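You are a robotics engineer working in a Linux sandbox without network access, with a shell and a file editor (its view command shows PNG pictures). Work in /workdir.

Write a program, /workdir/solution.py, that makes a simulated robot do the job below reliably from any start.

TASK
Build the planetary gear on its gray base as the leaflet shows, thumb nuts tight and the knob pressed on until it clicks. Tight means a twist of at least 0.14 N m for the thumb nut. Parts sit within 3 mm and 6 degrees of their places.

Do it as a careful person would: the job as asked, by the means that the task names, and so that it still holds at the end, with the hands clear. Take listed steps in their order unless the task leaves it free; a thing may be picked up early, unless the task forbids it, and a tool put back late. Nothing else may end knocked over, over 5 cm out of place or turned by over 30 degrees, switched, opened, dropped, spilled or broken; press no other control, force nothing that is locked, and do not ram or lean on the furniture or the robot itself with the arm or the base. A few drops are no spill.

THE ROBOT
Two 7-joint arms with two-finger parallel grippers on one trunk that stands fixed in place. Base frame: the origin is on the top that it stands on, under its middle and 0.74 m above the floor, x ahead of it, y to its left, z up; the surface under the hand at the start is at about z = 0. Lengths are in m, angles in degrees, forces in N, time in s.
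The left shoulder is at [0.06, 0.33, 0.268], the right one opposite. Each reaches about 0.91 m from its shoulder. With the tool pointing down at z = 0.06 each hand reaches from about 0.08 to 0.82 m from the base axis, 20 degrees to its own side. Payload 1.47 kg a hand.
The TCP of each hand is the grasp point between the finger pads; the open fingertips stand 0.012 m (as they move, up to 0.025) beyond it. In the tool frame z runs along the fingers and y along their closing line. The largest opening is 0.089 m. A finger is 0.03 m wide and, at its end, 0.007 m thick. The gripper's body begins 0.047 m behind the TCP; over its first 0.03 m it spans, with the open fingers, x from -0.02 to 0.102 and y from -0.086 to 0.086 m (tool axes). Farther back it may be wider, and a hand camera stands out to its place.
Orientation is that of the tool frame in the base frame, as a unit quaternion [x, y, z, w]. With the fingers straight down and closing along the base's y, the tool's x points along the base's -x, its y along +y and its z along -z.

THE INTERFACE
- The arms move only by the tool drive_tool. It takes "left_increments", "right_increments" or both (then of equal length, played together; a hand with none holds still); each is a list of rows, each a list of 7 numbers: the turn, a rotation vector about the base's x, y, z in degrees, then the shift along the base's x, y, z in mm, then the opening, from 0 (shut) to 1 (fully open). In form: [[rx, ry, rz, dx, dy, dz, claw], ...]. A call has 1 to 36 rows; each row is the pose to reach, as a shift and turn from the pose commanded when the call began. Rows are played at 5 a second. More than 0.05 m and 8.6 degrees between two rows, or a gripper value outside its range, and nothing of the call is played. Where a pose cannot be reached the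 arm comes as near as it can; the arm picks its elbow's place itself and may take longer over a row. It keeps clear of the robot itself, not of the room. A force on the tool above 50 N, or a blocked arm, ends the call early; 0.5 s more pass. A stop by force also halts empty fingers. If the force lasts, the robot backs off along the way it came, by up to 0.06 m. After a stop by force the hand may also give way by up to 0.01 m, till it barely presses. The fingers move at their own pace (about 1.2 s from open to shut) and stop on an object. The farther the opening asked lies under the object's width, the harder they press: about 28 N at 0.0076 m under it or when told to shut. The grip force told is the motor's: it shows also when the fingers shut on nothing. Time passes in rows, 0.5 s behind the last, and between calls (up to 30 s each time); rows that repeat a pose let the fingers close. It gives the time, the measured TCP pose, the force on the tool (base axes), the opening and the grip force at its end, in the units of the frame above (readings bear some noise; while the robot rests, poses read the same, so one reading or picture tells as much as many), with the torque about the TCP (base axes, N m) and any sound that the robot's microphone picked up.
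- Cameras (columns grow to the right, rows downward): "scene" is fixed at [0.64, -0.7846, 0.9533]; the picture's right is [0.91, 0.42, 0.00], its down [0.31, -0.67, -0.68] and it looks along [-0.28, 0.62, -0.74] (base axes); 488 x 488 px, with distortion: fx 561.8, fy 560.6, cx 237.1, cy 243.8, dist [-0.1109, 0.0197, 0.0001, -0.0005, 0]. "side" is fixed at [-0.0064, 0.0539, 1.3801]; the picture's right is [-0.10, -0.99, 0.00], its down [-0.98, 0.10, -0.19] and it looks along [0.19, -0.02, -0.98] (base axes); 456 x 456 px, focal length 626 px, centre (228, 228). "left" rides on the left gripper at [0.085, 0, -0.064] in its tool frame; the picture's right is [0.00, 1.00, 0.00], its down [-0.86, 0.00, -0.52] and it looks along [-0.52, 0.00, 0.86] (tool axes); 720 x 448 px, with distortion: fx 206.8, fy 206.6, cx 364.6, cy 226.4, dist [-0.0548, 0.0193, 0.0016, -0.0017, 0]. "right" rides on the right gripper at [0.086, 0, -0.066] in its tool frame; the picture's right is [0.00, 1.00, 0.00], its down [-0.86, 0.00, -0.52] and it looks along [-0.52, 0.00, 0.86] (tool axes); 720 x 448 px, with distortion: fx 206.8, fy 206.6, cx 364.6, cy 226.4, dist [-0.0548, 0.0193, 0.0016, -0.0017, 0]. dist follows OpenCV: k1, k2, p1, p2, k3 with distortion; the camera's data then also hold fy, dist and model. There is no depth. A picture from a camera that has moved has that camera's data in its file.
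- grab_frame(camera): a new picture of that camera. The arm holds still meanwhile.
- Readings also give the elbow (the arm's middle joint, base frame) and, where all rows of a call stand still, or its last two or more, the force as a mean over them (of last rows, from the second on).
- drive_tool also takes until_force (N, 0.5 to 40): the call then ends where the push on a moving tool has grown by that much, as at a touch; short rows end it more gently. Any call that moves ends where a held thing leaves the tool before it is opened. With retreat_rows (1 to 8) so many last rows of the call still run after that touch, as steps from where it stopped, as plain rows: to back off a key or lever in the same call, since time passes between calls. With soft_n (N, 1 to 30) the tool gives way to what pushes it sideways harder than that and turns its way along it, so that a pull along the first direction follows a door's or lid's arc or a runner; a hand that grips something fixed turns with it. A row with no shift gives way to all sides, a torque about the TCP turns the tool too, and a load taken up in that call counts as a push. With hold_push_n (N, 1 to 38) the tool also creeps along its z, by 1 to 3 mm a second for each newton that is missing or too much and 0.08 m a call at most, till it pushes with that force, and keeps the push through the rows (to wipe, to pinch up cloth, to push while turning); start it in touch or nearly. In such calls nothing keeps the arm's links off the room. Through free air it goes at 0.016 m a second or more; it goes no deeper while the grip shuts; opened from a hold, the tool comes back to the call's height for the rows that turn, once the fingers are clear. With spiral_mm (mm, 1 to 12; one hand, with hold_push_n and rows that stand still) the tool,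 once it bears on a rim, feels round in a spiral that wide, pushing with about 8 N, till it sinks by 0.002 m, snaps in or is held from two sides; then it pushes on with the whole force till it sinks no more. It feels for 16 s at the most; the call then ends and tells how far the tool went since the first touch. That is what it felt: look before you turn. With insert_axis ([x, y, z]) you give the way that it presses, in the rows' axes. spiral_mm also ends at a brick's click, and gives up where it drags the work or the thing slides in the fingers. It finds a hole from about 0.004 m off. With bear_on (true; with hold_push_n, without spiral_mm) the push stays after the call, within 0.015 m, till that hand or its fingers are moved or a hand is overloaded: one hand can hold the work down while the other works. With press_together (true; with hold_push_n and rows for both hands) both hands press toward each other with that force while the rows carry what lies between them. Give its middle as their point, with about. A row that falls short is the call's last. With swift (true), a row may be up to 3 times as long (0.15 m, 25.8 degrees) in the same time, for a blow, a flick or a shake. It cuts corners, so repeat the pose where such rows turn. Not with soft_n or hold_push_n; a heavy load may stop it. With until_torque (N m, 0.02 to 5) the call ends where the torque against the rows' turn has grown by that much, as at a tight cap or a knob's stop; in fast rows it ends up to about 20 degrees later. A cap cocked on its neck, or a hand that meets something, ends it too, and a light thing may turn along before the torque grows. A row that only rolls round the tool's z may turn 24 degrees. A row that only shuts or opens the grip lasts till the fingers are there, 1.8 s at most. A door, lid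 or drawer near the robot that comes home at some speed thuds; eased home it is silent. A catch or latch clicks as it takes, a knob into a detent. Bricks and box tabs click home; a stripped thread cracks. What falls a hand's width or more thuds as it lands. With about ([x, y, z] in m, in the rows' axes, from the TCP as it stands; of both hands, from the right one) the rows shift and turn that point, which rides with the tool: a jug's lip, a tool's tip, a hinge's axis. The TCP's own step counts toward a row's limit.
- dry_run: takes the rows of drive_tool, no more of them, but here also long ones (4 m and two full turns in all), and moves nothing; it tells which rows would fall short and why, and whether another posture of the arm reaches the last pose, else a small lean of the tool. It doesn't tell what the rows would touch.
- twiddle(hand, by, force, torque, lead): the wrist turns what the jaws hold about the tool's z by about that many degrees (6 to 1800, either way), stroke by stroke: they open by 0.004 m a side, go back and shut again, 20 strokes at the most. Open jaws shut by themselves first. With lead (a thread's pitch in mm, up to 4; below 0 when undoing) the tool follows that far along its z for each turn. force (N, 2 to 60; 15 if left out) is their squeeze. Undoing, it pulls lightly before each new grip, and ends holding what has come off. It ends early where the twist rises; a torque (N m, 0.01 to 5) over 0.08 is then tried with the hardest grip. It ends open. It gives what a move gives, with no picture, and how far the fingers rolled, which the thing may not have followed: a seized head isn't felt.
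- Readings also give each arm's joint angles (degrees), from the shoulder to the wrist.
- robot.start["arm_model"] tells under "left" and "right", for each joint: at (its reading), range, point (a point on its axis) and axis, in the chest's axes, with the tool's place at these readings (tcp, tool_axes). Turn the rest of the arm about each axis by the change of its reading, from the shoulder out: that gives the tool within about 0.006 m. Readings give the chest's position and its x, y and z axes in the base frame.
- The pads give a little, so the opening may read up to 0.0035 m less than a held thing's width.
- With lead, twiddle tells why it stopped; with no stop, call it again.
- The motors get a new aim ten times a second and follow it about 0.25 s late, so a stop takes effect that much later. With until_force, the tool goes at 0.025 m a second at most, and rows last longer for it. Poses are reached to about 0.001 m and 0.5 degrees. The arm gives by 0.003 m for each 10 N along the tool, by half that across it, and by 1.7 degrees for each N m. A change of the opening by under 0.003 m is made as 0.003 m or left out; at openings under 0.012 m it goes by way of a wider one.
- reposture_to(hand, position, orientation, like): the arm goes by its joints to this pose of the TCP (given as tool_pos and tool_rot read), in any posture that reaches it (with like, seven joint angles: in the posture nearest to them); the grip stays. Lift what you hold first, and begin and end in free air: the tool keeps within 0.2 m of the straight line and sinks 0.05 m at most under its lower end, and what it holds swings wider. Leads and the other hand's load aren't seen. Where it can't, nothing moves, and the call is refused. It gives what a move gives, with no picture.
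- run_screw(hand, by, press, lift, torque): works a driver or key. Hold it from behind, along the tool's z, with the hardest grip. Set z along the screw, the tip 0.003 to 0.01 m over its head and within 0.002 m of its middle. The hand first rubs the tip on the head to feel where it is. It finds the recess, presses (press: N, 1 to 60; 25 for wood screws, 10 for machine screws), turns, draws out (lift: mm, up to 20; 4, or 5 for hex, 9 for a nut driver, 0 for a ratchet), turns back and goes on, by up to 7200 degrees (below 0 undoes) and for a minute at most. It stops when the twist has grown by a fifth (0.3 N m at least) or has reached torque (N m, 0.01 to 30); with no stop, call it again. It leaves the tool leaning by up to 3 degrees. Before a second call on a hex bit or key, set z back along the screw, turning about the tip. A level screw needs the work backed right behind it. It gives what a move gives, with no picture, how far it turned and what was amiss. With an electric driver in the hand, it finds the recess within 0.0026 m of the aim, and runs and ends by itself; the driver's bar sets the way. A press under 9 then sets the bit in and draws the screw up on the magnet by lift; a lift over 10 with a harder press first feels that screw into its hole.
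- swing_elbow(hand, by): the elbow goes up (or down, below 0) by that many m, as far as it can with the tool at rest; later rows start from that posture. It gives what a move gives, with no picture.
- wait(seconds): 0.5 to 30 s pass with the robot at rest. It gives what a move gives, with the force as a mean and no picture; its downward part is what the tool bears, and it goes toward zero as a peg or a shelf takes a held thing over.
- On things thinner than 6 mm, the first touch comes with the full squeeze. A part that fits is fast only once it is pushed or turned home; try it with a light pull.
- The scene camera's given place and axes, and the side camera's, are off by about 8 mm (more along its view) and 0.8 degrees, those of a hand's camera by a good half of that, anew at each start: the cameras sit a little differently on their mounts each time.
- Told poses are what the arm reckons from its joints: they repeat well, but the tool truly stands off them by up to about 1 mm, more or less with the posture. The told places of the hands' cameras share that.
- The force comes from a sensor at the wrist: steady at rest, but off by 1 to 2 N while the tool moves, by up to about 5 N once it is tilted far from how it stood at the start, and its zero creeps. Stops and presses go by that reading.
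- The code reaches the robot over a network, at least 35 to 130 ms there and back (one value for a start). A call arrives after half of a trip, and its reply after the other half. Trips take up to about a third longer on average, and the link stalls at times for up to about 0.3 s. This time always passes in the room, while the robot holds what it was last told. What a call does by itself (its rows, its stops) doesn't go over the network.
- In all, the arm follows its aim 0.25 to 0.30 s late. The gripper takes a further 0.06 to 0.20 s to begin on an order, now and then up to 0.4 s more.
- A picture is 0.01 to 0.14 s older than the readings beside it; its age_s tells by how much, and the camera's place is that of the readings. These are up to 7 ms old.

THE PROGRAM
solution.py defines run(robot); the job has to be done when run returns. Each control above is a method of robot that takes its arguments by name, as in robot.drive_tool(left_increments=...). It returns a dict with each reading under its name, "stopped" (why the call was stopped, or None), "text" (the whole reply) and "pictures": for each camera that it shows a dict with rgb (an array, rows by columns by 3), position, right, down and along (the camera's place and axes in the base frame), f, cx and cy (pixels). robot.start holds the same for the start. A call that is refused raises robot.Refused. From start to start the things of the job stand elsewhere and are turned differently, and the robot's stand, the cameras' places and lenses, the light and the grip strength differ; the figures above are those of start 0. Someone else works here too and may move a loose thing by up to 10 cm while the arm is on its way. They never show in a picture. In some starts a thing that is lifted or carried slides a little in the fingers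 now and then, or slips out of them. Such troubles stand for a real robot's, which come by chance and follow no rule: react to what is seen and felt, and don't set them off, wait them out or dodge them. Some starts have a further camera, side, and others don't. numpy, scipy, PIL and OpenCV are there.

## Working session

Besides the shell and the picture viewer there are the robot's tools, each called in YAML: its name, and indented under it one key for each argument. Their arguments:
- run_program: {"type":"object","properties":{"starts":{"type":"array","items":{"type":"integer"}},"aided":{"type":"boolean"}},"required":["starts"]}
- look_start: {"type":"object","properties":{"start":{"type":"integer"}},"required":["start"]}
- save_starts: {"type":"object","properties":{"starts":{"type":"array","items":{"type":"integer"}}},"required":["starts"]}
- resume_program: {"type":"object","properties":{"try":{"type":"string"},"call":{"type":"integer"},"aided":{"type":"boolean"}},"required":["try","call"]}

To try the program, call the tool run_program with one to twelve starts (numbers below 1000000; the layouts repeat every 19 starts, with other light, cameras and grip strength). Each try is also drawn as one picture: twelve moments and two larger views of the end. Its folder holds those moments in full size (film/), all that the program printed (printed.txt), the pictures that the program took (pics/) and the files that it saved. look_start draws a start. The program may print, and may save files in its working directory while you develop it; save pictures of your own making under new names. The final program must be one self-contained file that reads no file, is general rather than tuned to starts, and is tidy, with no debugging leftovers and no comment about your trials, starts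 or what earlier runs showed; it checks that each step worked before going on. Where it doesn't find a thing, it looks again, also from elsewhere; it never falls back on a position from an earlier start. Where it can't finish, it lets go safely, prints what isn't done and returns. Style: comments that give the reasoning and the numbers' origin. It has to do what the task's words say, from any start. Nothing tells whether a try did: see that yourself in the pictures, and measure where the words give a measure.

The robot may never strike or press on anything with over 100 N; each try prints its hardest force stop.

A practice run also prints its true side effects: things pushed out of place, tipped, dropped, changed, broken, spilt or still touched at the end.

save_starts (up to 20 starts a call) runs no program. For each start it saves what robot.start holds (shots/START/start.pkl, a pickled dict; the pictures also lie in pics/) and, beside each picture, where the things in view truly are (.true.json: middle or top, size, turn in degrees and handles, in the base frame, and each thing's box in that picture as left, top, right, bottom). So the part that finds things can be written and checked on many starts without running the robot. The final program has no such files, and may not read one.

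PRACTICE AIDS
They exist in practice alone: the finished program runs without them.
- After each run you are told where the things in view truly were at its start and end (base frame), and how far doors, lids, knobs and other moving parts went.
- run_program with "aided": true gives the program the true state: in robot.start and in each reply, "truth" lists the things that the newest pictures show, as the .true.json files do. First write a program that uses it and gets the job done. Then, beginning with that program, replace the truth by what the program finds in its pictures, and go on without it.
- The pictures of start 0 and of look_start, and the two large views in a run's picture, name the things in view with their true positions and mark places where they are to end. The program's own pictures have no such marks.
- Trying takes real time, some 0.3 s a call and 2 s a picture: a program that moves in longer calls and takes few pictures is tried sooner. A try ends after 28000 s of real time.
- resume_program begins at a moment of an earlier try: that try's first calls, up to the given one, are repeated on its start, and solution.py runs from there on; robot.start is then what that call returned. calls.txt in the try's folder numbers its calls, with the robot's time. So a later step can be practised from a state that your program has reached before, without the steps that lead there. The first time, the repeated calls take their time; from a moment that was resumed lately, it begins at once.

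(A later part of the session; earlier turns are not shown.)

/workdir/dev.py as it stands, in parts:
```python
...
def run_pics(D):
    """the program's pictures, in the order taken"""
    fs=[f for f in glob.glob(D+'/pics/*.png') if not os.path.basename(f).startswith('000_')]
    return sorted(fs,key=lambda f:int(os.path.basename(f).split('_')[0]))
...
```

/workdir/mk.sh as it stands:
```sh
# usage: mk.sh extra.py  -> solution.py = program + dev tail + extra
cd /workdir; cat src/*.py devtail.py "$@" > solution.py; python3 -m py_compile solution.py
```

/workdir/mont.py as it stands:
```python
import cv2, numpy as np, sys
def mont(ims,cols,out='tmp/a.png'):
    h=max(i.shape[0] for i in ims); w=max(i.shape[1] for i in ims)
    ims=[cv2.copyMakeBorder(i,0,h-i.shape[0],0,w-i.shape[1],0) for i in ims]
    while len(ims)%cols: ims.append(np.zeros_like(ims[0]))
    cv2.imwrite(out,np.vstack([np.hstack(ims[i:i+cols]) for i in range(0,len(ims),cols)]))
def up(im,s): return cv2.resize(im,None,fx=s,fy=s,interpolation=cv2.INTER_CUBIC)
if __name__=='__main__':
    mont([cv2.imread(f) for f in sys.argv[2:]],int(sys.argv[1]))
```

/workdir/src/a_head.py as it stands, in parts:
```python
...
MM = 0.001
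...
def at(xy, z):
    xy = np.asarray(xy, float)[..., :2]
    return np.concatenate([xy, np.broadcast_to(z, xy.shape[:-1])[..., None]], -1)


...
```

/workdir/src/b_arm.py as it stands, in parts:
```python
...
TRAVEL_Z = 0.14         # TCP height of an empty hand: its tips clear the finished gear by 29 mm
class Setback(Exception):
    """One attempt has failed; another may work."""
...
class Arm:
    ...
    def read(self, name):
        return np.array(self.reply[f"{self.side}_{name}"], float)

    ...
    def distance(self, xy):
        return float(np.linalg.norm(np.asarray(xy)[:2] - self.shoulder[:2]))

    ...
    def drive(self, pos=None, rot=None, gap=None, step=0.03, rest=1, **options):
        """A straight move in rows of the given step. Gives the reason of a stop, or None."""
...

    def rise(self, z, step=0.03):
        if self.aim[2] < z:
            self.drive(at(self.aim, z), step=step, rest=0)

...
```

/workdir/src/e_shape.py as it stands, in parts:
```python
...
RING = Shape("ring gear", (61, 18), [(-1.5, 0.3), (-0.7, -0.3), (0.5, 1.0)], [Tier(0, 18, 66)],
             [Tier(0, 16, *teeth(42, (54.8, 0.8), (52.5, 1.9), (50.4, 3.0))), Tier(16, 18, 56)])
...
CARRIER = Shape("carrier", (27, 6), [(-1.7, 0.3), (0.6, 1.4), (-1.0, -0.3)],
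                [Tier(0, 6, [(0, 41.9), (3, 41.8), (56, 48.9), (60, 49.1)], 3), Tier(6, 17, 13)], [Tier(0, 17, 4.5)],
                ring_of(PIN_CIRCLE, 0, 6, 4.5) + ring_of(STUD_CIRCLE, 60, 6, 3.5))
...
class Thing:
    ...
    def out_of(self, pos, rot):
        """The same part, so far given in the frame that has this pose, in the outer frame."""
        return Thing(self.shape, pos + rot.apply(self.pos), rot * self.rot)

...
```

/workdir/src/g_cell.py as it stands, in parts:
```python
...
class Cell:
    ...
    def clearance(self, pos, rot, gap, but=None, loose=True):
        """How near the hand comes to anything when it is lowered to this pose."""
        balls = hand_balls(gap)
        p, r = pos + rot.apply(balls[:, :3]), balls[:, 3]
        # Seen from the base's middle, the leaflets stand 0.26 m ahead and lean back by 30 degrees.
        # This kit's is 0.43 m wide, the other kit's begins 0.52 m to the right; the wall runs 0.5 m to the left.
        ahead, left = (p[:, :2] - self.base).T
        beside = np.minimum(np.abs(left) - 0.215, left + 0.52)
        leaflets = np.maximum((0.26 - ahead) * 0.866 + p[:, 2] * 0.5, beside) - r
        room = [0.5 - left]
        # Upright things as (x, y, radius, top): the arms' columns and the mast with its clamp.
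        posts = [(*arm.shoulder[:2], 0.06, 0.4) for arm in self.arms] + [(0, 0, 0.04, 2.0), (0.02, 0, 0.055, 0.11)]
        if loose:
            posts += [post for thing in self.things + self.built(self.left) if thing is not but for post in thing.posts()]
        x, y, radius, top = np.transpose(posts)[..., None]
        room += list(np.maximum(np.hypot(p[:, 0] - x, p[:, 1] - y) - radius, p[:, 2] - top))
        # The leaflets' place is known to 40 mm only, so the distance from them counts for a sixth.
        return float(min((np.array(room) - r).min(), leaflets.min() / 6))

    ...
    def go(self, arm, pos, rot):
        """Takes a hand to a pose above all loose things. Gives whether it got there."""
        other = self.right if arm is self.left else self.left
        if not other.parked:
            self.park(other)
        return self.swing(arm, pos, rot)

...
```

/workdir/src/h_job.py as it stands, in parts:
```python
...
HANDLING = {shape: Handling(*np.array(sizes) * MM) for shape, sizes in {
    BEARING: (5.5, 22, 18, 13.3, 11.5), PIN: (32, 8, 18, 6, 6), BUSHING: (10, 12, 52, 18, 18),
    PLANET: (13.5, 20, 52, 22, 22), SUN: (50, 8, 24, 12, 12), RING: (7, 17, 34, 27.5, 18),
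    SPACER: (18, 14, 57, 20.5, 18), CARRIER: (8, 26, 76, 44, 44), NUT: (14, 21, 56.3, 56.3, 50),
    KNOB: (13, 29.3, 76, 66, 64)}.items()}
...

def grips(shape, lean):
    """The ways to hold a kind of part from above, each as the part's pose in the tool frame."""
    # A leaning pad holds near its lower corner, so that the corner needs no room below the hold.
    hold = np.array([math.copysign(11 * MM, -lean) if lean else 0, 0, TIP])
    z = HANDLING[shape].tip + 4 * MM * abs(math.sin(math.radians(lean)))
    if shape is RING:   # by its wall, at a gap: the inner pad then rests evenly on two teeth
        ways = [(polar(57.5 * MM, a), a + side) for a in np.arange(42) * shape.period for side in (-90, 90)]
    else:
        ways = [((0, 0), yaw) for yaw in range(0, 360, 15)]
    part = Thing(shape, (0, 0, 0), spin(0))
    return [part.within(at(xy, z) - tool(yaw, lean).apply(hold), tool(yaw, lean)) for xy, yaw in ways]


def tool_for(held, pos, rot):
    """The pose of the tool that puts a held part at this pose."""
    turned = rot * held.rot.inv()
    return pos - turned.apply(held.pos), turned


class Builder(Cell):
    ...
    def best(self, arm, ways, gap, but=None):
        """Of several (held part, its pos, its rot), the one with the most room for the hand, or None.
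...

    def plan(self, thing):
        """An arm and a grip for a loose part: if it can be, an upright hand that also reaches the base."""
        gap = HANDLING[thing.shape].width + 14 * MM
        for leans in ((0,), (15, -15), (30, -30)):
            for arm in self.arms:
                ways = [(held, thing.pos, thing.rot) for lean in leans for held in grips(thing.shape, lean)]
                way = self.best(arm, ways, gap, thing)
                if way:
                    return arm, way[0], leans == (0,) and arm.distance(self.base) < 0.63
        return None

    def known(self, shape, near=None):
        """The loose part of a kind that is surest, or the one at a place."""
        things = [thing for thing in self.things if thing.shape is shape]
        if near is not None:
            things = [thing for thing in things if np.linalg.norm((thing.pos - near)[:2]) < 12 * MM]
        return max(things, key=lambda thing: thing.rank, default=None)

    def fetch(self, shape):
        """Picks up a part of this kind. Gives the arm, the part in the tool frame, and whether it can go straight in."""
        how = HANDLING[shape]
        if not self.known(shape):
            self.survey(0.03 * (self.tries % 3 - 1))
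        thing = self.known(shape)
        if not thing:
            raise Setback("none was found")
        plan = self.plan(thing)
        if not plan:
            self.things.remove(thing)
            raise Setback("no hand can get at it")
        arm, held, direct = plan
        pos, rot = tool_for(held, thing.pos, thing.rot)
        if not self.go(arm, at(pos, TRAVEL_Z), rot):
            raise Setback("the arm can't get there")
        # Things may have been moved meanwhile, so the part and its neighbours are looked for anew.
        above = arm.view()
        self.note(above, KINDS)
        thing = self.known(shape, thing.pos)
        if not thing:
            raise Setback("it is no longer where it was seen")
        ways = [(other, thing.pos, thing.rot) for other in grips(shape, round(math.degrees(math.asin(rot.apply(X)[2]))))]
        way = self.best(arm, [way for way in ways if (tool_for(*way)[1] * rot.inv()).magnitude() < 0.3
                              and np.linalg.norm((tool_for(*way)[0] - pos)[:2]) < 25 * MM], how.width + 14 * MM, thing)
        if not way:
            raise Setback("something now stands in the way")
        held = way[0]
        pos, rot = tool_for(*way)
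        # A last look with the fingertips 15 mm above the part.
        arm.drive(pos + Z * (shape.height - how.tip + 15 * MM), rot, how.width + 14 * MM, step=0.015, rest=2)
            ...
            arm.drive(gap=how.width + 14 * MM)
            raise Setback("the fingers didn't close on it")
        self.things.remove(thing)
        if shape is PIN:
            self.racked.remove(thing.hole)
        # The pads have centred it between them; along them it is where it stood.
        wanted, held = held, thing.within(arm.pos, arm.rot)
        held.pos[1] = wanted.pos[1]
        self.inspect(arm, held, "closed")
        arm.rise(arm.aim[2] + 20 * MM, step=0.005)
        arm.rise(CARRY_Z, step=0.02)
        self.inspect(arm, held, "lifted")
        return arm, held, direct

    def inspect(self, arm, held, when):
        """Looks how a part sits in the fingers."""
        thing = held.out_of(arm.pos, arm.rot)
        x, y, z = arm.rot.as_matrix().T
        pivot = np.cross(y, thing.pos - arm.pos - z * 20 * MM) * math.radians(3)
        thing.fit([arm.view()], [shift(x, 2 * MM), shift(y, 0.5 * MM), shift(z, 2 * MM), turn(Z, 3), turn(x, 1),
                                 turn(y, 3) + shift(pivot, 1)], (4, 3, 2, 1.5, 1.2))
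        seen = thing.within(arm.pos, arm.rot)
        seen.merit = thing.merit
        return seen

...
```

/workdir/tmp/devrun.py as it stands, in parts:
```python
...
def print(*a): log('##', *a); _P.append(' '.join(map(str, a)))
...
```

```bash
cd /workdir; cat > tmp/t20.py <<'E'
from dev import *
fs=run_pics('runs/026_start46'); print(len(fs), fs[-1])
ims=[up(cv2.imread(f)[150:350,265:465],4) for f in fs[-2:]]
cv2.imwrite('tmp/a.png',np.hstack(ims))
E
PYTHONPATH=. python3 tmp/t20.py; grep '^#' runs/026_start46/log.txt | cut -c1-200; grep -n 'until_force.: 4' runs/026_start{38,42,46}/log.txt | head -30| cut -c1-170
```

```text
#F bearing bus[69 -120]76 pla[87 74]58 bus[97 -41]74 sun[235 -186]60 spa[457 97]73 spa[143 -207]78 car[465 385]63 rac[340 -146]79 spa[174 -273]73 rin[267 377]57 pla[398 -282]51 bus[509 -22]62 thu[413 
#H bear closed held [-0.1 -0.0 30.1] dbot [-1.6 -0.1 -0.7] dmid [-1.2 -0.1 -0.7] drot [-0.2 -4.3 -0.1] m0.67 TRUE [-0.8 0.5 -0.5] yaw -120 tilt 0
#H bear lifted held [-0.1 -0.0 30.1] dbot [-2.5 -0.0 -0.7] dmid [-2.1 -0.1 -0.7] drot [-0.2 -4.6 -0.1] m0.58 TRUE [-0.8 0.5 -1.0] yaw -120 tilt 0
#H bear over held [-0.1 -0.0 30.1] dbot [-3.4 -0.0 4.2] dmid [-3.8 0.1 4.2] drot [0.6 4.2 -0.3] m0.53 TRUE [-1.2 0.0 0.2] yaw -119 tilt 0
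#C bear dz 0.6 yaw 45.0 m0.81 TRUE [-0.1 -0.4 0.0] -75 tilt 0
#F pin pin[343 -160]0 pin[335 -121]0 pin[327 -82]0
#H pin closed held [-0.2 -0.0 57.1] dbot [0.9 -0.2 -0.2] dmid [-0.1 -0.5 -0.1] drot [-0.7 2.6 0.3] m0.27 TRUE [-0.7 -0.0 -0.0] yaw 180 tilt 0
#H pin lifted held [-0.2 -0.0 57.1] dbot [-1.2 -0.2 0.3] dmid [-0.7 -0.4 0.3] drot [-0.6 -1.4 -0.1] m0.54 TRUE [-0.4 0.0 -0.4] yaw 180 tilt 0
#H pin over held [-0.2 -0.0 57.1] dbot [-0.6 -0.5 -0.1] dmid [-0.8 -1.2 -0.0] drot [-1.8 0.5 0.1] m0.57 TRUE [-1.5 -0.1 -0.0] yaw 180 tilt 0
#C pin dz -0.8 yaw 120.0 m0.55 TRUE [-0.7 -0.1 0.0] -60 tilt 0
#F pin pin[335 -121]0 pin[327 -82]0
#H pin closed held [-0.2 -0.0 56.9] dbot [0.6 -0.1 -0.4] dmid [-0.3 -0.0 -0.3] drot [0.0 2.0 -0.0] m0.19 TRUE [-0.9 -0.5 -0.0] yaw 180 tilt 1
#H pin lifted held [-0.2 -0.0 56.9] dbot [-1.0 -0.0 -0.0] dmid [-0.5 -0.2 -0.0] drot [-0.6 -1.2 -0.1] m0.37 TRUE [-0.7 -0.5 -0.7] yaw 180 tilt 1
#H pin over held [-0.2 -0.0 56.9] dbot [-0.8 -1.2 0.6] dmid [-1.0 -2.1 0.6] drot [-2.2 0.4 0.1] m0.58 TRUE [-0.6 -0.1 -0.3] yaw 180 tilt 1
## Stopped: the pin doesn't go in. Not done: pin, pin, bushing, bushing, bushing, planet gear, planet gear, planet gear, sun gear, ring gear, spacer, spacer, spacer, carrier, thumb nut, thumb nut, thu
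runs/026_start38/log.txt:83:  79 driv l 130 [314.7 80.5 47.5] y119.9 F[2.0 0.2 -1.3] T[-0.02 -0.02 0.00] g21.7 {'until_force': 4} STOP the force on the tool changed by as
runs/026_start38/log.txt:86:  82 driv l 133 [315.0 79.7 47.5] y119.9 F[0.1 0.0 -0.7] T[0.00 0.01 0.00] g21.7 {'until_force': 4} STOP the force on the tool changed by as m
runs/026_start38/log.txt:89:  85 driv l 136 [314.7 81.0 45.5] y119.9 F[1.9 -0.6 -0.3] T[-0.04 -0.05 0.00] g21.7 {'until_force': 4}  
runs/026_start38/log.txt:115: 106 driv l 163 [348.2 80.4 62.7] y135.0 F[0.1 0.2 -0.1] T[-0.05 0.00 -0.01] g8.0 {'until_force': 4} STOP the force on the tool changed by as
runs/026_start38/log.txt:141: 127 driv l 190 [297.3 110.2 63.9] y134.6 F[-0.2 0.7 0.3] T[-0.06 -0.01 -0.01] g8.0 {'until_force': 4} STOP the force on the tool changed by 
runs/026_start38/log.txt:167: 148 driv l 217 [297.5 51.8 62.9] y135.0 F[0.0 0.2 -0.2] T[-0.03 -0.04 -0.01] g8.0 {'until_force': 4} STOP the force on the tool changed by a
runs/026_start38/log.txt:193: 169 driv l 244 [348.0 80.0 53.3] y120.2 F[1.1 2.7 0.8] T[0.03 -0.02 0.01] g11.8 {'until_force': 4}  
runs/026_start38/log.txt:219: 190 driv l 271 [297.4 109.5 52.7] y-179.5 F[0.0 0.6 2.1] T[-0.02 0.06 0.00] g11.8 {'until_force': 4}  
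runs/026_start38/log.txt:245: 211 driv l 298 [297.0 51.3 52.6] y150.2 F[0.0 0.5 -0.1] T[-0.06 -0.01 -0.01] g12.2 {'until_force': 4} STOP the force on the tool changed by 
runs/026_start38/log.txt:271: 232 driv l 325 [348.2 80.2 60.1] y113.9 F[1.5 -0.6 -0.3] T[-0.10 -0.07 0.00] g19.4 {'until_force': 4}  
runs/026_start38/log.txt:297: 253 driv l 351 [297.6 109.5 60.2] y179.7 F[0.0 0.1 -0.1] T[-0.02 -0.01 -0.01] g20.1 {'until_force': 4} STOP the force on the tool changed by
runs/026_start42/log.txt:83:  79 driv l 124 [315.2 129.9 44.1] y120.3 F[-0.3 0.0 0.0] T[0.01 -0.04 0.00] g21.2 {'until_force': 4}  
runs/026_start42/log.txt:109: 100 driv l 150 [349.2 129.0 73.3] y150.5 F[-0.8 0.4 -0.4] T[0.07 -0.12 0.00] g8.0 {'until_force': 4} STOP the force on the tool changed by a
runs/026_start42/log.txt:112: 103 driv l 153 [349.7 128.5 73.7] y151.0 F[-0.3 0.0 -0.1] T[0.06 -0.08 0.00] g8.0 {'until_force': 4} STOP the force on the tool changed by a
runs/026_start42/log.txt:115: 106 driv l 157 [348.8 129.7 62.9] y150.6 F[0.0 -0.1 0.5] T[0.01 -0.09 0.00] g8.0 {'until_force': 4} STOP the force on the tool changed by as
runs/026_start42/log.txt:141: 127 driv l 181 [299.2 157.7 74.5] y150.3 F[-0.7 0.0 0.0] T[0.00 -0.10 0.00] g8.0 {'until_force': 4} STOP the force on the tool changed by as
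runs/026_start42/log.txt:144: 130 driv l 184 [299.1 158.1 73.8] y150.8 F[-0.6 -0.2 -0.3] T[0.03 -0.07 0.00] g8.0 {'until_force': 4} STOP the force on the tool changed by 
runs/026_start42/log.txt:147: 133 driv l 187 [297.1 158.6 73.5] y150.6 F[-0.5 0.0 -0.1] T[0.02 -0.05 -0.01] g8.0 {'until_force': 4} STOP the force on the tool changed by 
runs/026_start42/log.txt:150: 136 driv l 190 [297.5 157.7 74.1] y150.1 F[-0.7 0.0 0.1] T[0.04 -0.08 0.00] g8.0 {'until_force': 4} STOP the force on the tool changed by as
runs/026_start42/log.txt:153: 139 driv l 194 [298.6 158.7 62.8] y150.6 F[-1.1 0.2 0.8] T[0.02 -0.07 0.00] g8.0 {'until_force': 4} STOP the force on the tool changed by as
runs/026_start42/log.txt:179: 160 driv l 218 [298.9 99.0 74.3] y135.2 F[-0.5 -0.1 0.7] T[0.04 -0.07 0.00] g8.0 {'until_force': 4} STOP the force on the tool changed by as
runs/026_start42/log.txt:182: 163 driv l 221 [299.9 98.8 74.1] y135.6 F[-0.7 0.3 0.4] T[0.00 -0.09 0.00] g8.0 {'until_force': 4} STOP the force on the tool changed by as 
runs/026_start42/log.txt:185: 166 driv l 225 [298.3 100.6 62.2] y135.6 F[-0.4 0.0 0.5] T[0.01 -0.05 0.01] g8.0 {'until_force': 4} STOP the force on the tool changed by as
runs/026_start42/log.txt:211: 187 driv l 253 [349.1 129.2 52.8] y120.3 F[-0.7 -0.2 0.4] T[0.03 -0.07 0.00] g12.0 {'until_force': 4} STOP the force on the tool changed by 
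runs/026_start42/log.txt:237: 208 driv l 278 [298.5 158.6 58.6] y-179.8 F[0.2 0.3 -0.6] T[0.09 -0.10 -0.01] g11.6 {'until_force': 4} STOP the force on the tool changed by
runs/026_start42/log.txt:240: 211 driv l 282 [299.2 158.5 53.7] y-179.8 F[-1.4 0.8 0.0] T[0.09 -0.12 0.00] g11.6 {'until_force': 4} STOP the force on the tool changed by 
runs/026_start42/log.txt:266: 232 driv l 310 [299.1 99.4 52.5] y135.4 F[-0.5 -0.3 0.5] T[0.07 -0.06 0.00] g11.2 {'until_force': 4} STOP the force on the tool changed by a
runs/026_start42/log.txt:292: 253 driv l 337 [349.1 129.5 60.6] y129.3 F[-0.8 -0.1 0.4] T[0.00 -0.12 0.00] g20.0 {'until_force': 4} STOP the force on the tool changed by 
runs/026_start46/log.txt:84:  80 driv r 136 [315.0 80.8 43.9] y-119.8 F[0.6 0.7 -0.5] T[0.08 -0.02 0.00] g21.2 {'until_force': 4}  
runs/026_start46/log.txt:111: 102 driv l 167 [349.7 79.6 62.8] y135.4 F[-0.2 -0.3 2.8] T[0.06 0.06 0.00] g8.1 {'until_force': 4}  Traceback (most recent call last):
  File "/workdir/tmp/t20.py", line 1, in <module>
    from dev import *
  File "/workdir/dev.py", line 3, in <module>
    import numpy as np, cv2
ModuleNotFoundError: No module named 'cv2'
```

View /workdir/tmp/a.png

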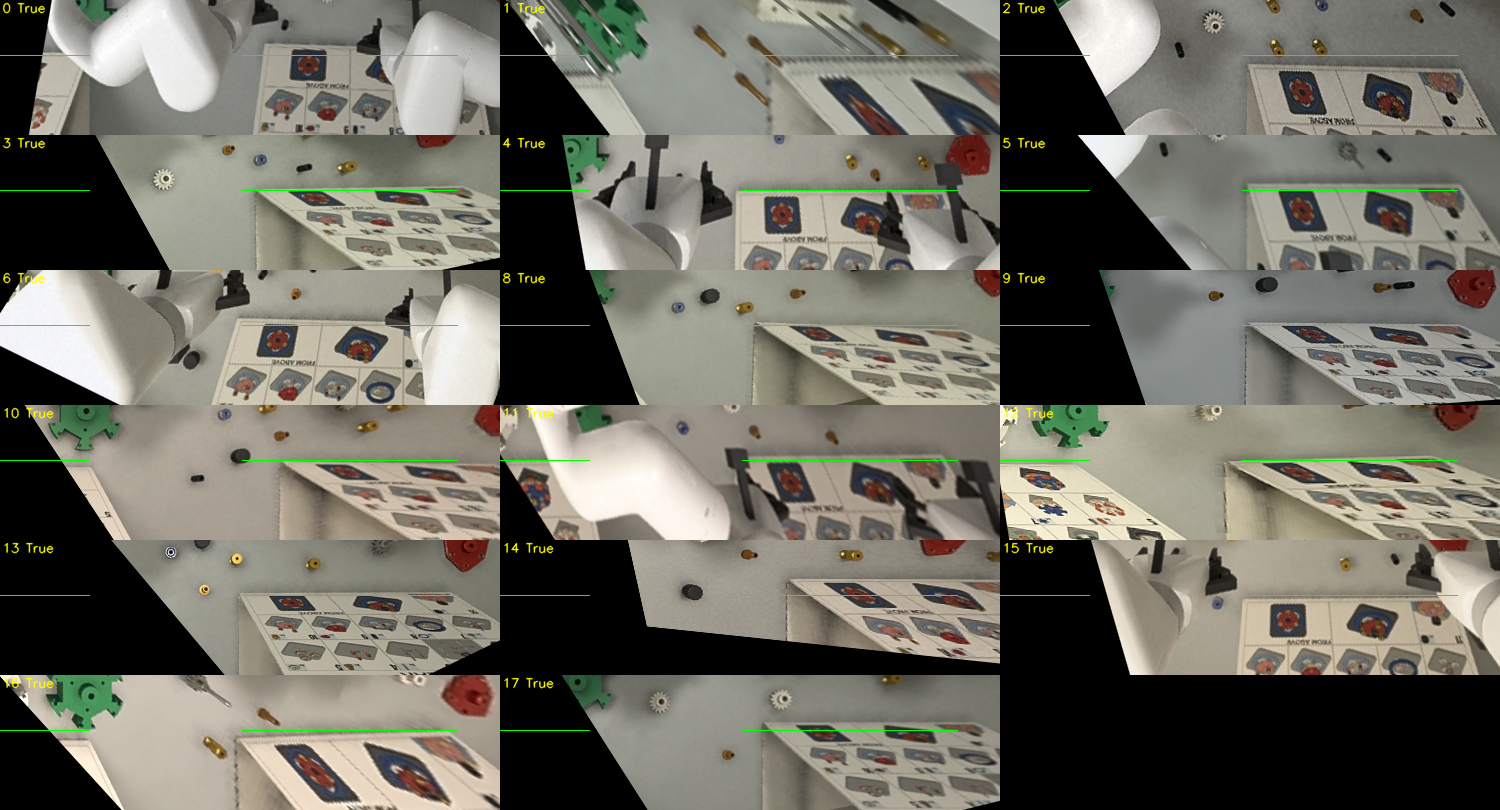

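```bash
cd /workdir; echo $PYTHONPATH; cat > py.sh <<'E'
cd /workdir; OMP_NUM_THREADS=1 PYTHONPATH=$PYTHONPATH:/workdir python3 "$@"
E
sh py.sh tmp/t20.py
```

```text
45 runs/026_start46/pics/143_left.png
```

View /workdir/tmp/a.png

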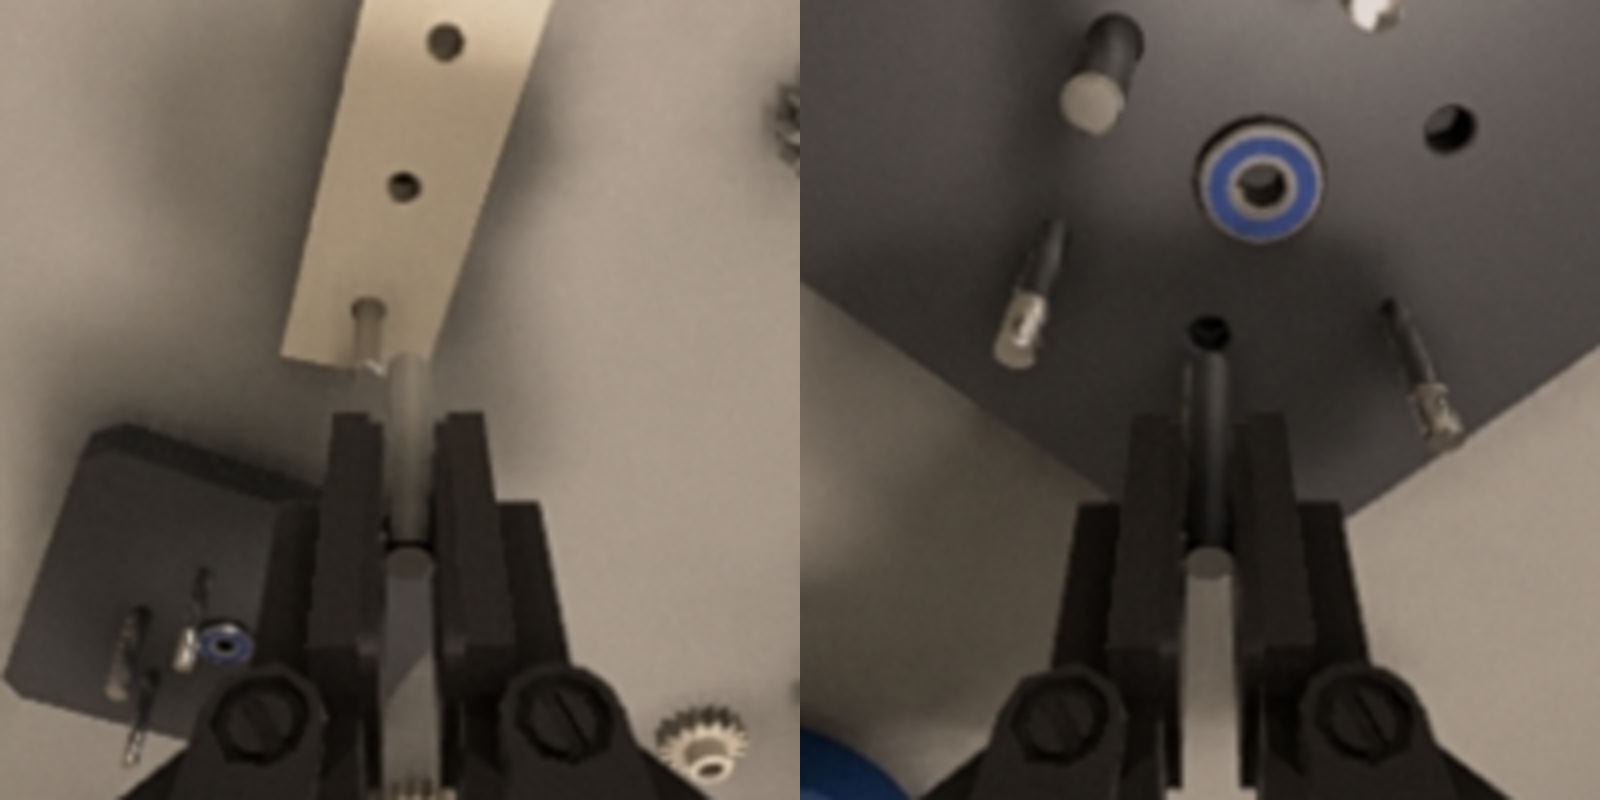

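```bash
cd /workdir; grep -h -A1 'spiral' runs/*/log.txt | cut -c1-330 | head -24; grep -h 'spiral' runs/*/solution.py | sort | uniq -c | cut -c1-220
```

```text
r spiral 34.0 [315.4  80.1  42.7] e [0. 0. 0.] F [6.5, -9.0, 10.5] [-0.12, -0.13, 0.08] g 0.0217  [('the right tool went since the first touch', [-0.0006, 0.0002, 0.0001])]
   bottom at 12.7
--
r spiral 74.8 [349.3  79.8  60.1] e [0. 0. 0.] F [-0.3, 0.0, 8.1] [-0.02, 0.08, -0.01] g 0.0076  [('the right tool went since the first touch', [-0.0003, -0.0013, -0.0032])]
   bottom at -2.9
--
l spiral 313.1 [315.8  77.4  86.1] e [0. 0. 0.] F [0.2, 0.9, 0.3] [-0.01, 0.1, 0.0] g 0.008 stopped in row 5 (left hand): it sank and bears again, or is [('the left tool went since the first touch', [-0.0016, -0.0015, -0.0098]), ('stopped in row 5 (left hand)', 'it sank and bears again, or is held from two sides; the commanded p
   bottom at 11.1
     14             s.spiral(); z=s.down(zend-0.003)
     14         s.last=s.r.drive_tool(**{s.side+'_increments':[[0,0,0,0,0,0,s.claw]]*rows},hold_push_n=n,spiral_mm=mm); s.sync(); s.rep('spiral')
     14     def spiral(s,mm=3,n=8,rows=5):
```

```bash
cd /workdir; python3 - <<'E'
p='src/h_job.py'; s=open(p).read()
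old=s[s.index("    def plan(self, thing):"):s.index("    def known(self")]
new='''    def approach(self, thing):
        """Brings a hand over a loose part: if it can be, upright and one that also reaches the base.

        Gives the arm, its lean and the part as it is to be held.
        """
        gap = HANDLING[thing.shape].width + 14 * MM
        for leans in ((0,), (15, -15), (30, -30)):
            for arm in self.arms:
                for lean in leans:
                    way = self.best(arm, [(held, thing.pos, thing.rot) for held in grips(thing.shape, lean)], gap, thing)
                    if way and self.go(arm, at(tool_for(*way)[0], TRAVEL_Z), tool_for(*way)[1]):
                        return arm, lean, way[0]
        self.things.remove(thing)
        raise Setback("no hand can get at it")

'''
s=s.replace(old,new)
old=s[s.index("        plan = self.plan(thing)"):s.index("        # Things may have been moved")]
new='''        arm, lean, held = self.approach(thing)
        direct = lean == 0 and arm.distance(self.base) < 0.63
        pos, rot = tool_for(held, thing.pos, thing.rot)
'''
s=s.replace(old,new)
s=s.replace("grips(shape, round(math.degrees(math.asin(rot.apply(X)[2]))))","grips(shape, lean)")
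s=s.replace('''            thing = held.out_of(arm.pos, arm.rot)
            if thing.pos[2] < how.release + 1.2 * MM:
                return thing
''','''            if held.out_of(arm.pos, arm.rot).pos[2] > how.release + 1.2 * MM and shape not in (RING, CARRIER):
                arm.feel(3)
            thing = held.out_of(arm.pos, arm.rot)
            if thing.pos[2] < how.release + 1.2 * MM:
                return thing
''')
s=s.replace('''        self.inspect(arm, held, "closed")
''','')
open(p,'w').write(s)
p='src/b_arm.py'; s=open(p).read()
s=s.replace('''    def rise(self''','''    def feel(self, width):
        """Feels in a spiral of this width (mm) for a hole under the held part, and pushes it in."""
        self.drive(rest=4, hold_push_n=8, spiral_mm=width, insert_axis=[0, 0, -1])
        self.aim, self.aim_rot = self.pos, self.rot

    def rise(self''')
open(p,'w').write(s)
p='src/g_cell.py'; s=open(p).read()
s=s.replace('''        posts = [(*arm.shoulder[:2], 0.06, 0.4)''','''        posts = [(*arm.shoulder[:2], 0.06, 0.4)''')
open(p,'w').write(s)
E
sh mk.sh tmp/devrun.py
```

```text
(no output)
```

run_program:
  starts: [38,42,46]
  aided: true

```text
start 38: the program ran to its end; ended at 411 s after 279 calls; force stops 0; side effects: none; picture: runs/027_start38/film.png
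truly, at the start (base frame, m): ball bearing middle [0.327, -0.037, 0.006], turned -159.0 degrees; planet pin middle [0.391, -0.07, 0.029], turned -95.0 degrees; flanged bushing middle [0.247, -0.046, 0.01], turned -73.0 degrees; planet gear middle [0.144, -0.233, 0.01], turned -151.0 degrees; tall spacer middle [0.325, -0.09, 0.013], turned -128.0 degrees; planet pin middle [0.387, -0.11, 0.029], turned -95.0 degrees; flanged bushing middle [0.241, -0.26, 0.01], turned -6.0 degrees; planet gear middle [0.46, 0.027, 0.01], turned -9.0 degrees; tall spacer middle [0.524, -0.059, 0.013], turned 57.0 degrees; planet pin middle [0.384, -0.15, 0.029], turned -95.0 degrees; flanged bushing middle [0.477, -0.206, 0.01], turned 61.0 degrees; planet gear middle [0.232, -0.109, 0.01], turned -101.0 degrees; tall spacer middle [0.138, -0.043, 0.013], turned 138.0 degrees; sun gear middle [0.169, 0.007, 0.032], turned 80.0 degrees; ring gear middle [0.247, 0.267, 0.009], turned -85.0 degrees; carrier plate middle [0.434, 0.373, 0.009], turned -30.0 degrees
truly, at the end (base frame, m): ball bearing middle [0.315, 0.08, 0.017], turned -164.0 degrees; planet pin middle [0.298, 0.051, 0.029], turned -95.0 degrees; flanged bushing middle [0.298, 0.051, 0.028], turned -57.0 degrees; planet gear middle [0.148, -0.201, 0.01], turned -140.0 degrees; tall spacer middle [0.325, -0.09, 0.013], turned -128.0 degrees; planet pin middle [0.298, 0.109, 0.029], turned -91.0 degrees; flanged bushing middle [0.298, 0.109, 0.028], turned 70.0 degrees; planet gear middle [0.298, 0.109, 0.032], turned 19.0 degrees; tall spacer middle [0.524, -0.059, 0.013], turned 57.0 degrees; planet pin middle [0.349, 0.08, 0.029], turned -53.0 degrees; flanged bushing middle [0.348, 0.081, 0.028], turned 50.0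 degrees; planet gear middle [0.348, 0.081, 0.032], turned -102.0 degrees; tall spacer middle [0.138, -0.043, 0.013], turned 138.0 degrees; sun gear middle [0.169, 0.007, 0.032], turned 80.0 degrees; ring gear middle [0.247, 0.267, 0.009], turned -85.0 degrees; carrier plate middle [0.434, 0.373, 0.009], turned -30.0 degrees
planet gear: it slipped out of the fingers; trying again
Stopped: dropped. Not done: planet gear, sun gear, ring gear, spacer, spacer, spacer, carrier, thumb nut, thumb nut, thumb nut, knob

start 42: the program ran to its end; ended at 332 s after 218 calls; force stops 0; side effects: none; picture: runs/027_start42/film.png
truly, at the start (base frame, m): ball bearing middle [0.462, -0.005, 0.006], turned 109.0 degrees; planet pin middle [0.405, -0.007, 0.029], turned -110.0 degrees; flanged bushing middle [0.188, 0.063, 0.01], turned 124.0 degrees; planet gear middle [0.152, 0.172, 0.01], turned -22.0 degrees; tall spacer middle [0.322, -0.265, 0.013], turned -12.0 degrees; planet pin middle [0.391, -0.045, 0.029], turned -110.0 degrees; flanged bushing middle [0.374, -0.287, 0.01], turned -87.0 degrees; planet gear middle [0.35, -0.205, 0.01], turned 109.0 degrees; tall spacer middle [0.542, -0.205, 0.013], turned -91.0 degrees; planet pin middle [0.378, -0.082, 0.029], turned -110.0 degrees; flanged bushing middle [0.537, 0.19, 0.01], turned 156.0 degrees; planet gear middle [0.255, -0.076, 0.01], turned 56.0 degrees; tall spacer middle [0.237, 0.012, 0.013], turned 156.0 degrees; sun gear middle [0.109, 0.096, 0.032], turned -148.0 degrees; ring gear middle [0.338, 0.363, 0.009], turned 163.0 degrees; carrier plate middle [0.493, 0.381, 0.009], turned -106.0 degrees
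truly, at the end (base frame, m): ball bearing middle [0.315, 0.13, 0.017], turned 75.0 degrees; flanged bushing middle [0.298, 0.159, 0.028], turned -179.0 degrees; planet gear middle [0.152, 0.172, 0.01], turned -22.0 degrees; tall spacer middle [0.322, -0.265, 0.013], turned -12.0 degrees; flanged bushing middle [0.349, 0.13, 0.028], turned -88.0 degrees; planet gear middle [0.35, -0.205, 0.01], turned 109.0 degrees; tall spacer middle [0.542, -0.205, 0.013], turned -91.0 degrees; planet pin middle [0.349, 0.13, 0.029], turned -80.0 degrees; flanged bushing middle [0.298, 0.1, 0.028], turned 172.0 degrees; planet gear middle [0.255, -0.075, 0.01], turned 43.0 degrees; tall spacer middle [0.237, 0.012, 0.013], turned 156.0 degrees; sun gear middle [0.109, 0.096, 0.032], turned -148.0 degrees; ring gear middle [0.338, 0.363, 0.009], turned 163.0 degrees; carrier plate middle [0.493, 0.381, 0.009], turned -106.0 degrees; thumb nut middle [0.441, 0.21, 0.011], turned -90.0 degrees; thumb nut middle [0.508, 0.14, 0.011], turned 11.0 degrees
planet gear: it slipped out of the fingers; trying again
Stopped: dropped. Not done: planet gear, planet gear, planet gear, sun gear, ring gear, spacer, spacer, spacer, carrier, thumb nut, thumb nut, thumb nut, knob

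start 46: the program ran to its end; ended at 1034 s after 693 calls; force stops 0; side effects: none; picture: runs/027_start46/film.png
truly, at the start (base frame, m): ball bearing middle [0.535, -0.263, 0.006], turned -120.0 degrees; planet pin middle [0.326, -0.082, 0.029], turned -79.0 degrees; flanged bushing middle [0.068, -0.119, 0.01], turned 24.0 degrees; planet gear middle [0.183, 0.183, 0.01], turned -71.0 degrees; tall spacer middle [0.141, -0.207, 0.013], turned -14.0 degrees; planet pin middle [0.334, -0.121, 0.029], turned -79.0 degrees; flanged bushing middle [0.507, -0.022, 0.01], turned -45.0 degrees; planet gear middle [0.398, -0.282, 0.01], turned 131.0 degrees; tall spacer middle [0.174, -0.274, 0.013], turned 23.0 degrees; planet pin middle [0.341, -0.16, 0.029], turned -79.0 degrees; flanged bushing middle [0.095, -0.04, 0.01], turned -11.0 degrees; planet gear middle [0.085, 0.074, 0.01], turned 121.0 degrees; tall spacer middle [0.456, 0.097, 0.013], turned -81.0 degrees; sun gear middle [0.233, -0.186, 0.032], turned -1.0 degrees; ring gear middle [0.266, 0.377, 0.009], turned -126.0 degrees; carrier plate middle [0.463, 0.388, 0.009], turned -154.0 degrees
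truly, at the end (base frame, m): ball bearing middle [0.315, 0.08, 0.017], turned -75.0 degrees; planet pin middle [0.298, 0.051, 0.029], turned -61.0 degrees; flanged bushing middle [0.349, 0.08, 0.028], turned 49.0 degrees; planet gear middle [0.298, 0.051, 0.032], turned -148.0 degrees; tall spacer middle [0.15, -0.201, 0.013], turned -38.0 degrees; planet pin middle [0.298, 0.109, 0.029], turned -69.0 degrees; flanged bushing middle [0.298, 0.051, 0.028], turned -31.0 degrees; planet gear middle [0.298, 0.109, 0.032], turned -170.0 degrees; tall spacer middle [0.277, 0.08, 0.031], turned 82.0 degrees; planet pin middle [0.349, 0.08, 0.029], turned -68.0 degrees; flanged bushing middle [0.298, 0.11, 0.028], turned -41.0 degrees; planet gear middle [0.348, 0.08, 0.032], turned 94.0 degrees; tall spacer middle [0.334, 0.113, 0.031], turned -81.0 degrees; sun gear middle [0.315, 0.08, 0.044], turned 32.0 degrees; ring gear middle [0.314, 0.08, 0.027], turned 153.0 degrees; carrier plate middle [0.463, 0.388, 0.009], turned -154.0 degrees
spacer: the arm can't get there; trying again
spacer: the arm can't get there; trying again
spacer: the arm can't get there; trying again
Stopped: a spacer could not be built in. Not done: spacer, carrier, thumb nut, thumb nut, thumb nut, knob
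```

```bash
cd /workdir; tail -17 runs/027_start38/log.txt | cut -c1-200; echo; tail -15 runs/027_start42/log.txt | cut -c1-200; echo; grep '^#' runs/027_start46/log.txt | sed -n '/#F planet/,$p' | cut -c1-170 | head -70
```

```text
#F planet gear pla[150 -200]0
 261 repo r 394 [269.7 -619.8 379.9] y-29.0 F[-0.4 -0.4 0.3] T[0.05 -0.05 0.00] g27.0   
   REFUSED reposture_to it found no way there; nothing moved left [150.1 -200.0 140.0]
   REFUSED reposture_to it found no way there; nothing moved left [154.2 -201.0 140.0]
   REFUSED reposture_to it found no way there; nothing moved left [146.1 -198.9 140.0]
 262 repo r 397 [148.9 -203.7 140.0] y75.4 F[0.1 -0.1 0.9] T[0.03 0.02 -0.01] g27.0   
 263 pic#77 right
 264 driv r 401 [147.5 -203.9 63.1] y75.2 F[-0.2 -0.1 0.7] T[0.02 -0.02 0.00] g33.4   
 265 pic#78 right
 266 driv r 403 [148.5 -203.6 41.2] y75.6 F[-0.2 -0.1 0.8] T[0.02 -0.04 0.01] g33.4 {'until_force': 5}  
 267 driv r 404 [148.6 -203.5 41.4] y75.7 F[-0.1 0.2 1.5] T[0.01 -0.05 0.01] g19.4   
 268 driv r 406 [148.4 -203.9 61.0] y75.6 F[-0.3 -0.3 0.6] T[0.04 -0.04 -0.01] g0.0  STOP the held thing left the tool; the commanded pose i 
## planet gear: it slipped out of the fingers; trying again
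## Stopped: dropped. Not done: planet gear, sun gear, ring gear, spacer, spacer, spacer, carrier, thumb nut, thumb nut, thumb nut, knob
 269 repo l 407 [270.4 420.5 380.5] y-1.8 F[-0.2 0.2 -1.0] T[-0.02 -0.02 0.00] g88.9   
 270 driv r 408 [147.8 -204.4 139.7] y75.6 F[0.1 0.2 0.9] T[-0.01 0.01 0.00] g0.0   
 271 repo r 411 [270.2 -619.8 380.0] y-29.2 F[-0.3 0.0 0.7] T[0.01 -0.03 0.01] g0.0   

#C bush dz -0.3 yaw 15.3 m0.49 TRUE [-0.7 0.3 0.0] 172 tilt 0
#F planet gear pla[256 -78]66 pla[152 172]67 pla[351 -206]54
 208 repo l 316 [256.2 -76.9 139.9] y113.0 F[-0.4 -0.3 -0.1] T[0.04 -0.05 0.00] g88.8   
 209 pic#64 left
 210 driv l 320 [255.6 -78.1 59.5] y113.0 F[-0.6 -0.1 -0.1] T[0.03 -0.08 0.00] g34.4   
 211 pic#65 left
 212 driv l 322 [255.9 -78.3 38.9] y113.0 F[-0.6 0.0 0.2] T[0.01 -0.08 0.00] g34.4 {'until_force': 5}  
 213 driv l 324 [255.9 -78.2 39.1] y113.0 F[-0.3 0.0 0.5] T[0.02 -0.05 0.00] g20.0   
 214 driv l 326 [255.8 -78.1 58.7] y113.0 F[-0.7 0.3 -0.7] T[-0.02 -0.09 0.00] g20.0   
 215 driv l 327 [256.8 -78.3 104.9] y113.0 F[-0.2 -0.6 0.1] T[0.09 -0.04 0.00] g0.0  STOP the held thing left the tool; the commanded pose i 
## planet gear: it slipped out of the fingers; trying again
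## Stopped: dropped. Not done: planet gear, planet gear, planet gear, sun gear, ring gear, spacer, spacer, spacer, carrier, thumb nut, thumb nut, thumb nut, knob
 216 driv l 328 [257.0 -77.8 139.9] y113.0 F[-0.8 -0.3 -0.5] T[0.07 -0.11 0.00] g0.0   
 217 repo l 331 [269.6 468.7 380.3] y8.5 F[-0.6 -0.2 -0.4] T[0.04 -0.09 0.00] g0.0   
 218 repo r 332 [270.0 -571.1 380.1] y-24.0 F[0.1 0.1 -0.3] T[-0.01 0.02 -0.02] g88.8   

#F planet gear pla[87 74]58 pla[399 -281]54 pla[185 184]51
#H plan lifted held [14.6 0.0 38.7] dbot [-1.4 0.5 -0.8] dmid [-0.6 0.6 -1.0] drot [0.5 -4.8 -1.3] m0.29 TRUE [-2.6 0.2 0.7] yaw 2 tilt 0
#F planet gear pla[399 -281]54 pla[185 184]51 pla[150 -61]0
#H plan lifted held [0.3 0.0 38.8] dbot [2.0 0.3 -2.8] dmid [1.3 0.3 -2.7] drot [0.4 4.0 2.7] m0.42 TRUE [-2.1 -0.6 -0.3] yaw -3 tilt 0
#H plan over held [0.3 0.0 38.8] dbot [0.1 0.7 -0.9] dmid [-0.5 0.9 -0.9] drot [1.0 3.7 -2.8] m0.41 TRUE [-1.8 0.4 -0.4] yaw -3 tilt 0
#C plan dz 0.7 yaw -2.6 m0.50 TRUE [-1.7 -0.2 0.0] -3 tilt 0
#F planet gear pla[399 -281]54 pla[185 184]51
#H plan lifted held [0.0 0.0 38.4] dbot [1.3 -0.3 -0.7] dmid [0.7 -0.4 -0.7] drot [-0.4 3.4 -0.3] m0.40 TRUE [-1.4 -0.1 0.7] yaw -1 tilt 0
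#H plan over held [0.0 0.0 38.4] dbot [3.2 0.2 -2.4] dmid [2.5 0.2 -2.4] drot [0.1 4.2 0.9] m0.45 TRUE [-2.0 0.1 0.1] yaw 0 tilt 0
#C plan dz -1.0 yaw -2.5 m0.57 TRUE [-0.9 0.8 0.0] -3 tilt 0
#F planet gear pla[185 184]51
#H plan lifted held [0.2 -0.0 38.9] dbot [2.1 0.2 -2.2] dmid [1.4 0.3 -2.1] drot [0.7 3.9 -3.8] m0.43 TRUE [-1.6 0.0 -0.6] yaw 3 tilt 0
#H plan over held [0.2 -0.0 38.9] dbot [1.8 -0.3 -2.5] dmid [1.0 -0.4 -2.5] drot [-0.7 4.6 -1.8] m0.40 TRUE [-1.3 0.5 -0.2] yaw 3 tilt 1
#C plan dz 0.7 yaw 1.1 m0.50 TRUE [-1.3 -0.1 0.0] 1 tilt 0
#F sun gear sun[235 -185]59
#H sun  lifted held [-0.2 0.0 74.3] dbot [0.3 -0.2 0.4] dmid [-0.9 0.2 0.4] drot [0.6 2.1 0.1] m0.32 TRUE [-1.4 0.6 -0.0] yaw -0 tilt 0
#H sun  over held [-0.2 0.0 74.3] dbot [2.7 -0.2 -1.7] dmid [1.8 0.0 -1.6] drot [0.5 1.7 -0.4] m0.38 TRUE [-1.6 0.2 -0.2] yaw 0 tilt 0
#C sun  dz -1.2 yaw 1.6 m0.39 TRUE [-1.0 -0.0 -0.0] 2 tilt 0
#F ring gear rin[268 377]57
#H ring lifted held [-0.2 -57.5 31.8] dbot [-0.1 0.4 0.8] dmid [-0.0 0.3 0.8] drot [-0.4 -0.4 -0.3] m0.60 TRUE [-1.3 0.4 0.8] yaw -0 tilt 1
#H ring over held [-0.2 -57.5 31.8] dbot [-0.7 -0.6 0.5] dmid [-0.6 -0.7 0.5] drot [-0.6 -0.3 -0.3] m0.66 TRUE [-1.6 0.3 0.8] yaw 0 tilt 1
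#C ring dz 1.1 yaw -1.3 m0.41 TRUE [-2.0 -0.0 -0.0] -1 tilt 0
#F spacer spa[175 -274]80 spa[457 97]70 spa[142 -208]73
#H spac lifted held [-21.3 0.0 42.1] dbot [-1.5 0.3 1.2] dmid [-1.4 0.4 1.2] drot [0.6 -0.3 0.0] m0.68 TRUE [0.3 0.3 0.5] yaw 23 tilt 0
## spacer: the arm can't get there; trying again
#F spacer spa[457 97]70 spa[140 -205]65
#H spac lifted held [-0.2 -0.0 43.5] dbot [-2.0 1.4 1.2] dmid [-1.8 1.6 1.2] drot [0.7 -1.1 0.1] m0.66 TRUE [-1.1 0.1 0.0] yaw -80 tilt 0
#H spac over held [-0.2 -0.0 43.5] dbot [-1.0 1.1 1.2] dmid [-1.3 1.2 1.2] drot [0.5 1.1 -0.1] m0.57 TRUE [-0.9 -0.0 -0.1] yaw -65 tilt 0
#C spac dz -0.3 yaw -14.1 m0.30 TRUE [-0.8 -0.0 -0.0] -81 tilt 0
#F spacer spa[140 -205]65
#H spac lifted held [-20.7 -0.0 42.1] dbot [1.6 0.4 0.9] dmid [1.4 0.2 0.8] drot [-1.1 0.9 0.1] m0.50 TRUE [2.2 -1.0 0.2] yaw -22 tilt 3
## spacer: the arm can't get there; trying again
#F spacer spa[175 -273]76
#H spac lifted held [-20.7 0.0 42.7] dbot [-2.1 -0.0 0.6] dmid [-1.8 0.3 0.7] drot [1.5 -1.6 0.4] m0.55 TRUE [0.5 -0.5 -0.6] yaw 40 tilt 3
#F spacer spa[143 -208]79 spa[149 -60]0
#H spac lifted held [0.5 0.0 43.0] dbot [-1.0 -0.4 1.3] dmid [-0.8 -0.4 1.3] drot [-0.0 -1.2 -0.0] m0.71 TRUE [1.9 -0.4 -0.3] yaw 40 tilt 0
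#H spac over held [0.5 0.0 43.0] dbot [-1.1 -0.7 2.4] dmid [-1.4 -0.8 2.4] drot [-0.5 1.3 0.1] m0.65 TRUE [1.1 0.1 -0.3] yaw 40 tilt 0
#C spac dz 1.5 yaw 29.3 m0.35 TRUE [-1.0 0.2 -0.0] 82 tilt 0
#F spacer spa[144 -209]79
#H spac lifted held [-21.4 -0.0 42.9] dbot [1.0 -0.2 0.7] dmid [0.6 -0.3 0.5] drot [-0.4 1.8 0.1] m0.55 TRUE [1.4 -0.5 0.3] yaw -22 tilt 3
#F spacer spa[150 -200]0
#H spac lifted held [-15.8 0.0 43.4] dbot [-1.8 -0.1 2.2] dmid [-1.8 -0.1 2.2] drot [0.2 0.1 -0.0] m0.65 TRUE [1.2 -0.2 0.4] yaw -22 tilt 0
#F spacer spa[150 -200]0
#H spac lifted held [-15.6 0.0 43.1] dbot [-1.6 -0.3 2.0] dmid [-1.6 -0.2 2.0] drot [0.3 -0.0 -0.0] m0.66 TRUE [1.6 -0.5 0.8] yaw -23 tilt 0
#F spacer spa[150 -199]0
#H spac lifted held [-16.0 0.0 43.3] dbot [-1.8 -0.4 1.6] dmid [-1.7 -0.4 1.6] drot [0.3 -0.3 -0.0] m0.67 TRUE [1.5 0.1 0.1] yaw -24 tilt 0
#F spacer spa[151 -200]0
#H spac lifted held [-15.9 0.0 43.7] dbot [-1.2 -0.0 1.9] dmid [-1.3 -0.0 1.9] drot [0.1 0.1 -0.0] m0.67 TRUE [1.4 0.3 -0.2] yaw -24 tilt 0
#F spacer spa[149 -200]0
#H spac lifted held [-15.6 0.0 43.4] dbot [-1.8 -0.2 2.3] dmid [-1.8 -0.1 2.2] drot [0.4 0.1 -0.0] m0.72 TRUE [0.7 0.1 0.6] yaw -36 tilt 0
#F spacer spa[151 -200]0
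#H spac lifted held [-16.2 0.0 43.1] dbot [-1.6 -0.1 2.3] dmid [-1.6 -0.1 2.3] drot [0.3 0.1 -0.0] m0.71 TRUE [1.3 -0.3 0.4] yaw -37 tilt 0
#F spacer spa[150 -200]0
#H spac lifted held [-16.3 0.0 43.7] dbot [-1.8 -0.2 2.0] dmid [-1.8 -0.1 2.0] drot [0.2 -0.1 -0.0] m0.69 TRUE [1.2 0.5 0.5] yaw -37 tilt 1
#F spacer spa[150 -200]0
#H spac lifted held [-15.6 0.0 43.5] dbot [-2.1 -0.1 2.0] dmid [-2.1 0.0 2.0] drot [0.7 0.1 -0.0] m0.73 TRUE [1.0 0.3 -0.1] yaw -37 tilt 0
#F spacer spa[150 -199]0
#H spac lifted held [-15.1 0.0 43.6] dbot [-1.9 -0.1 1.7] dmid [-1.7 -0.0 1.7] drot [0.4 -0.6 0.0] m0.72 TRUE [0.7 -0.1 0.3] yaw -37 tilt 0
#F spacer spa[150 -200]0
#H spac lifted held [-16.1 0.0 43.5] dbot [-2.2 -0.3 2.3] dmid [-2.2 -0.2 2.3] drot [0.4 0.2 -0.0] m0.73 TRUE [1.3 0.0 -0.1] yaw -38 tilt 0
## spacer: the arm can't get there; trying again
#F spacer 
#H spac lifted held [-15.7 0.0 43.4] dbot [-1.8 0.1 2.0] dmid [-1.9 0.2 2.0] drot [0.3 0.2 -0.0] m0.72 TRUE [1.1 0.4 0.0] yaw -38 tilt 0
## Stopped: a spacer could not be built in. Not done: spacer, carrier, thumb nut, thumb nut, thumb nut, knob
```

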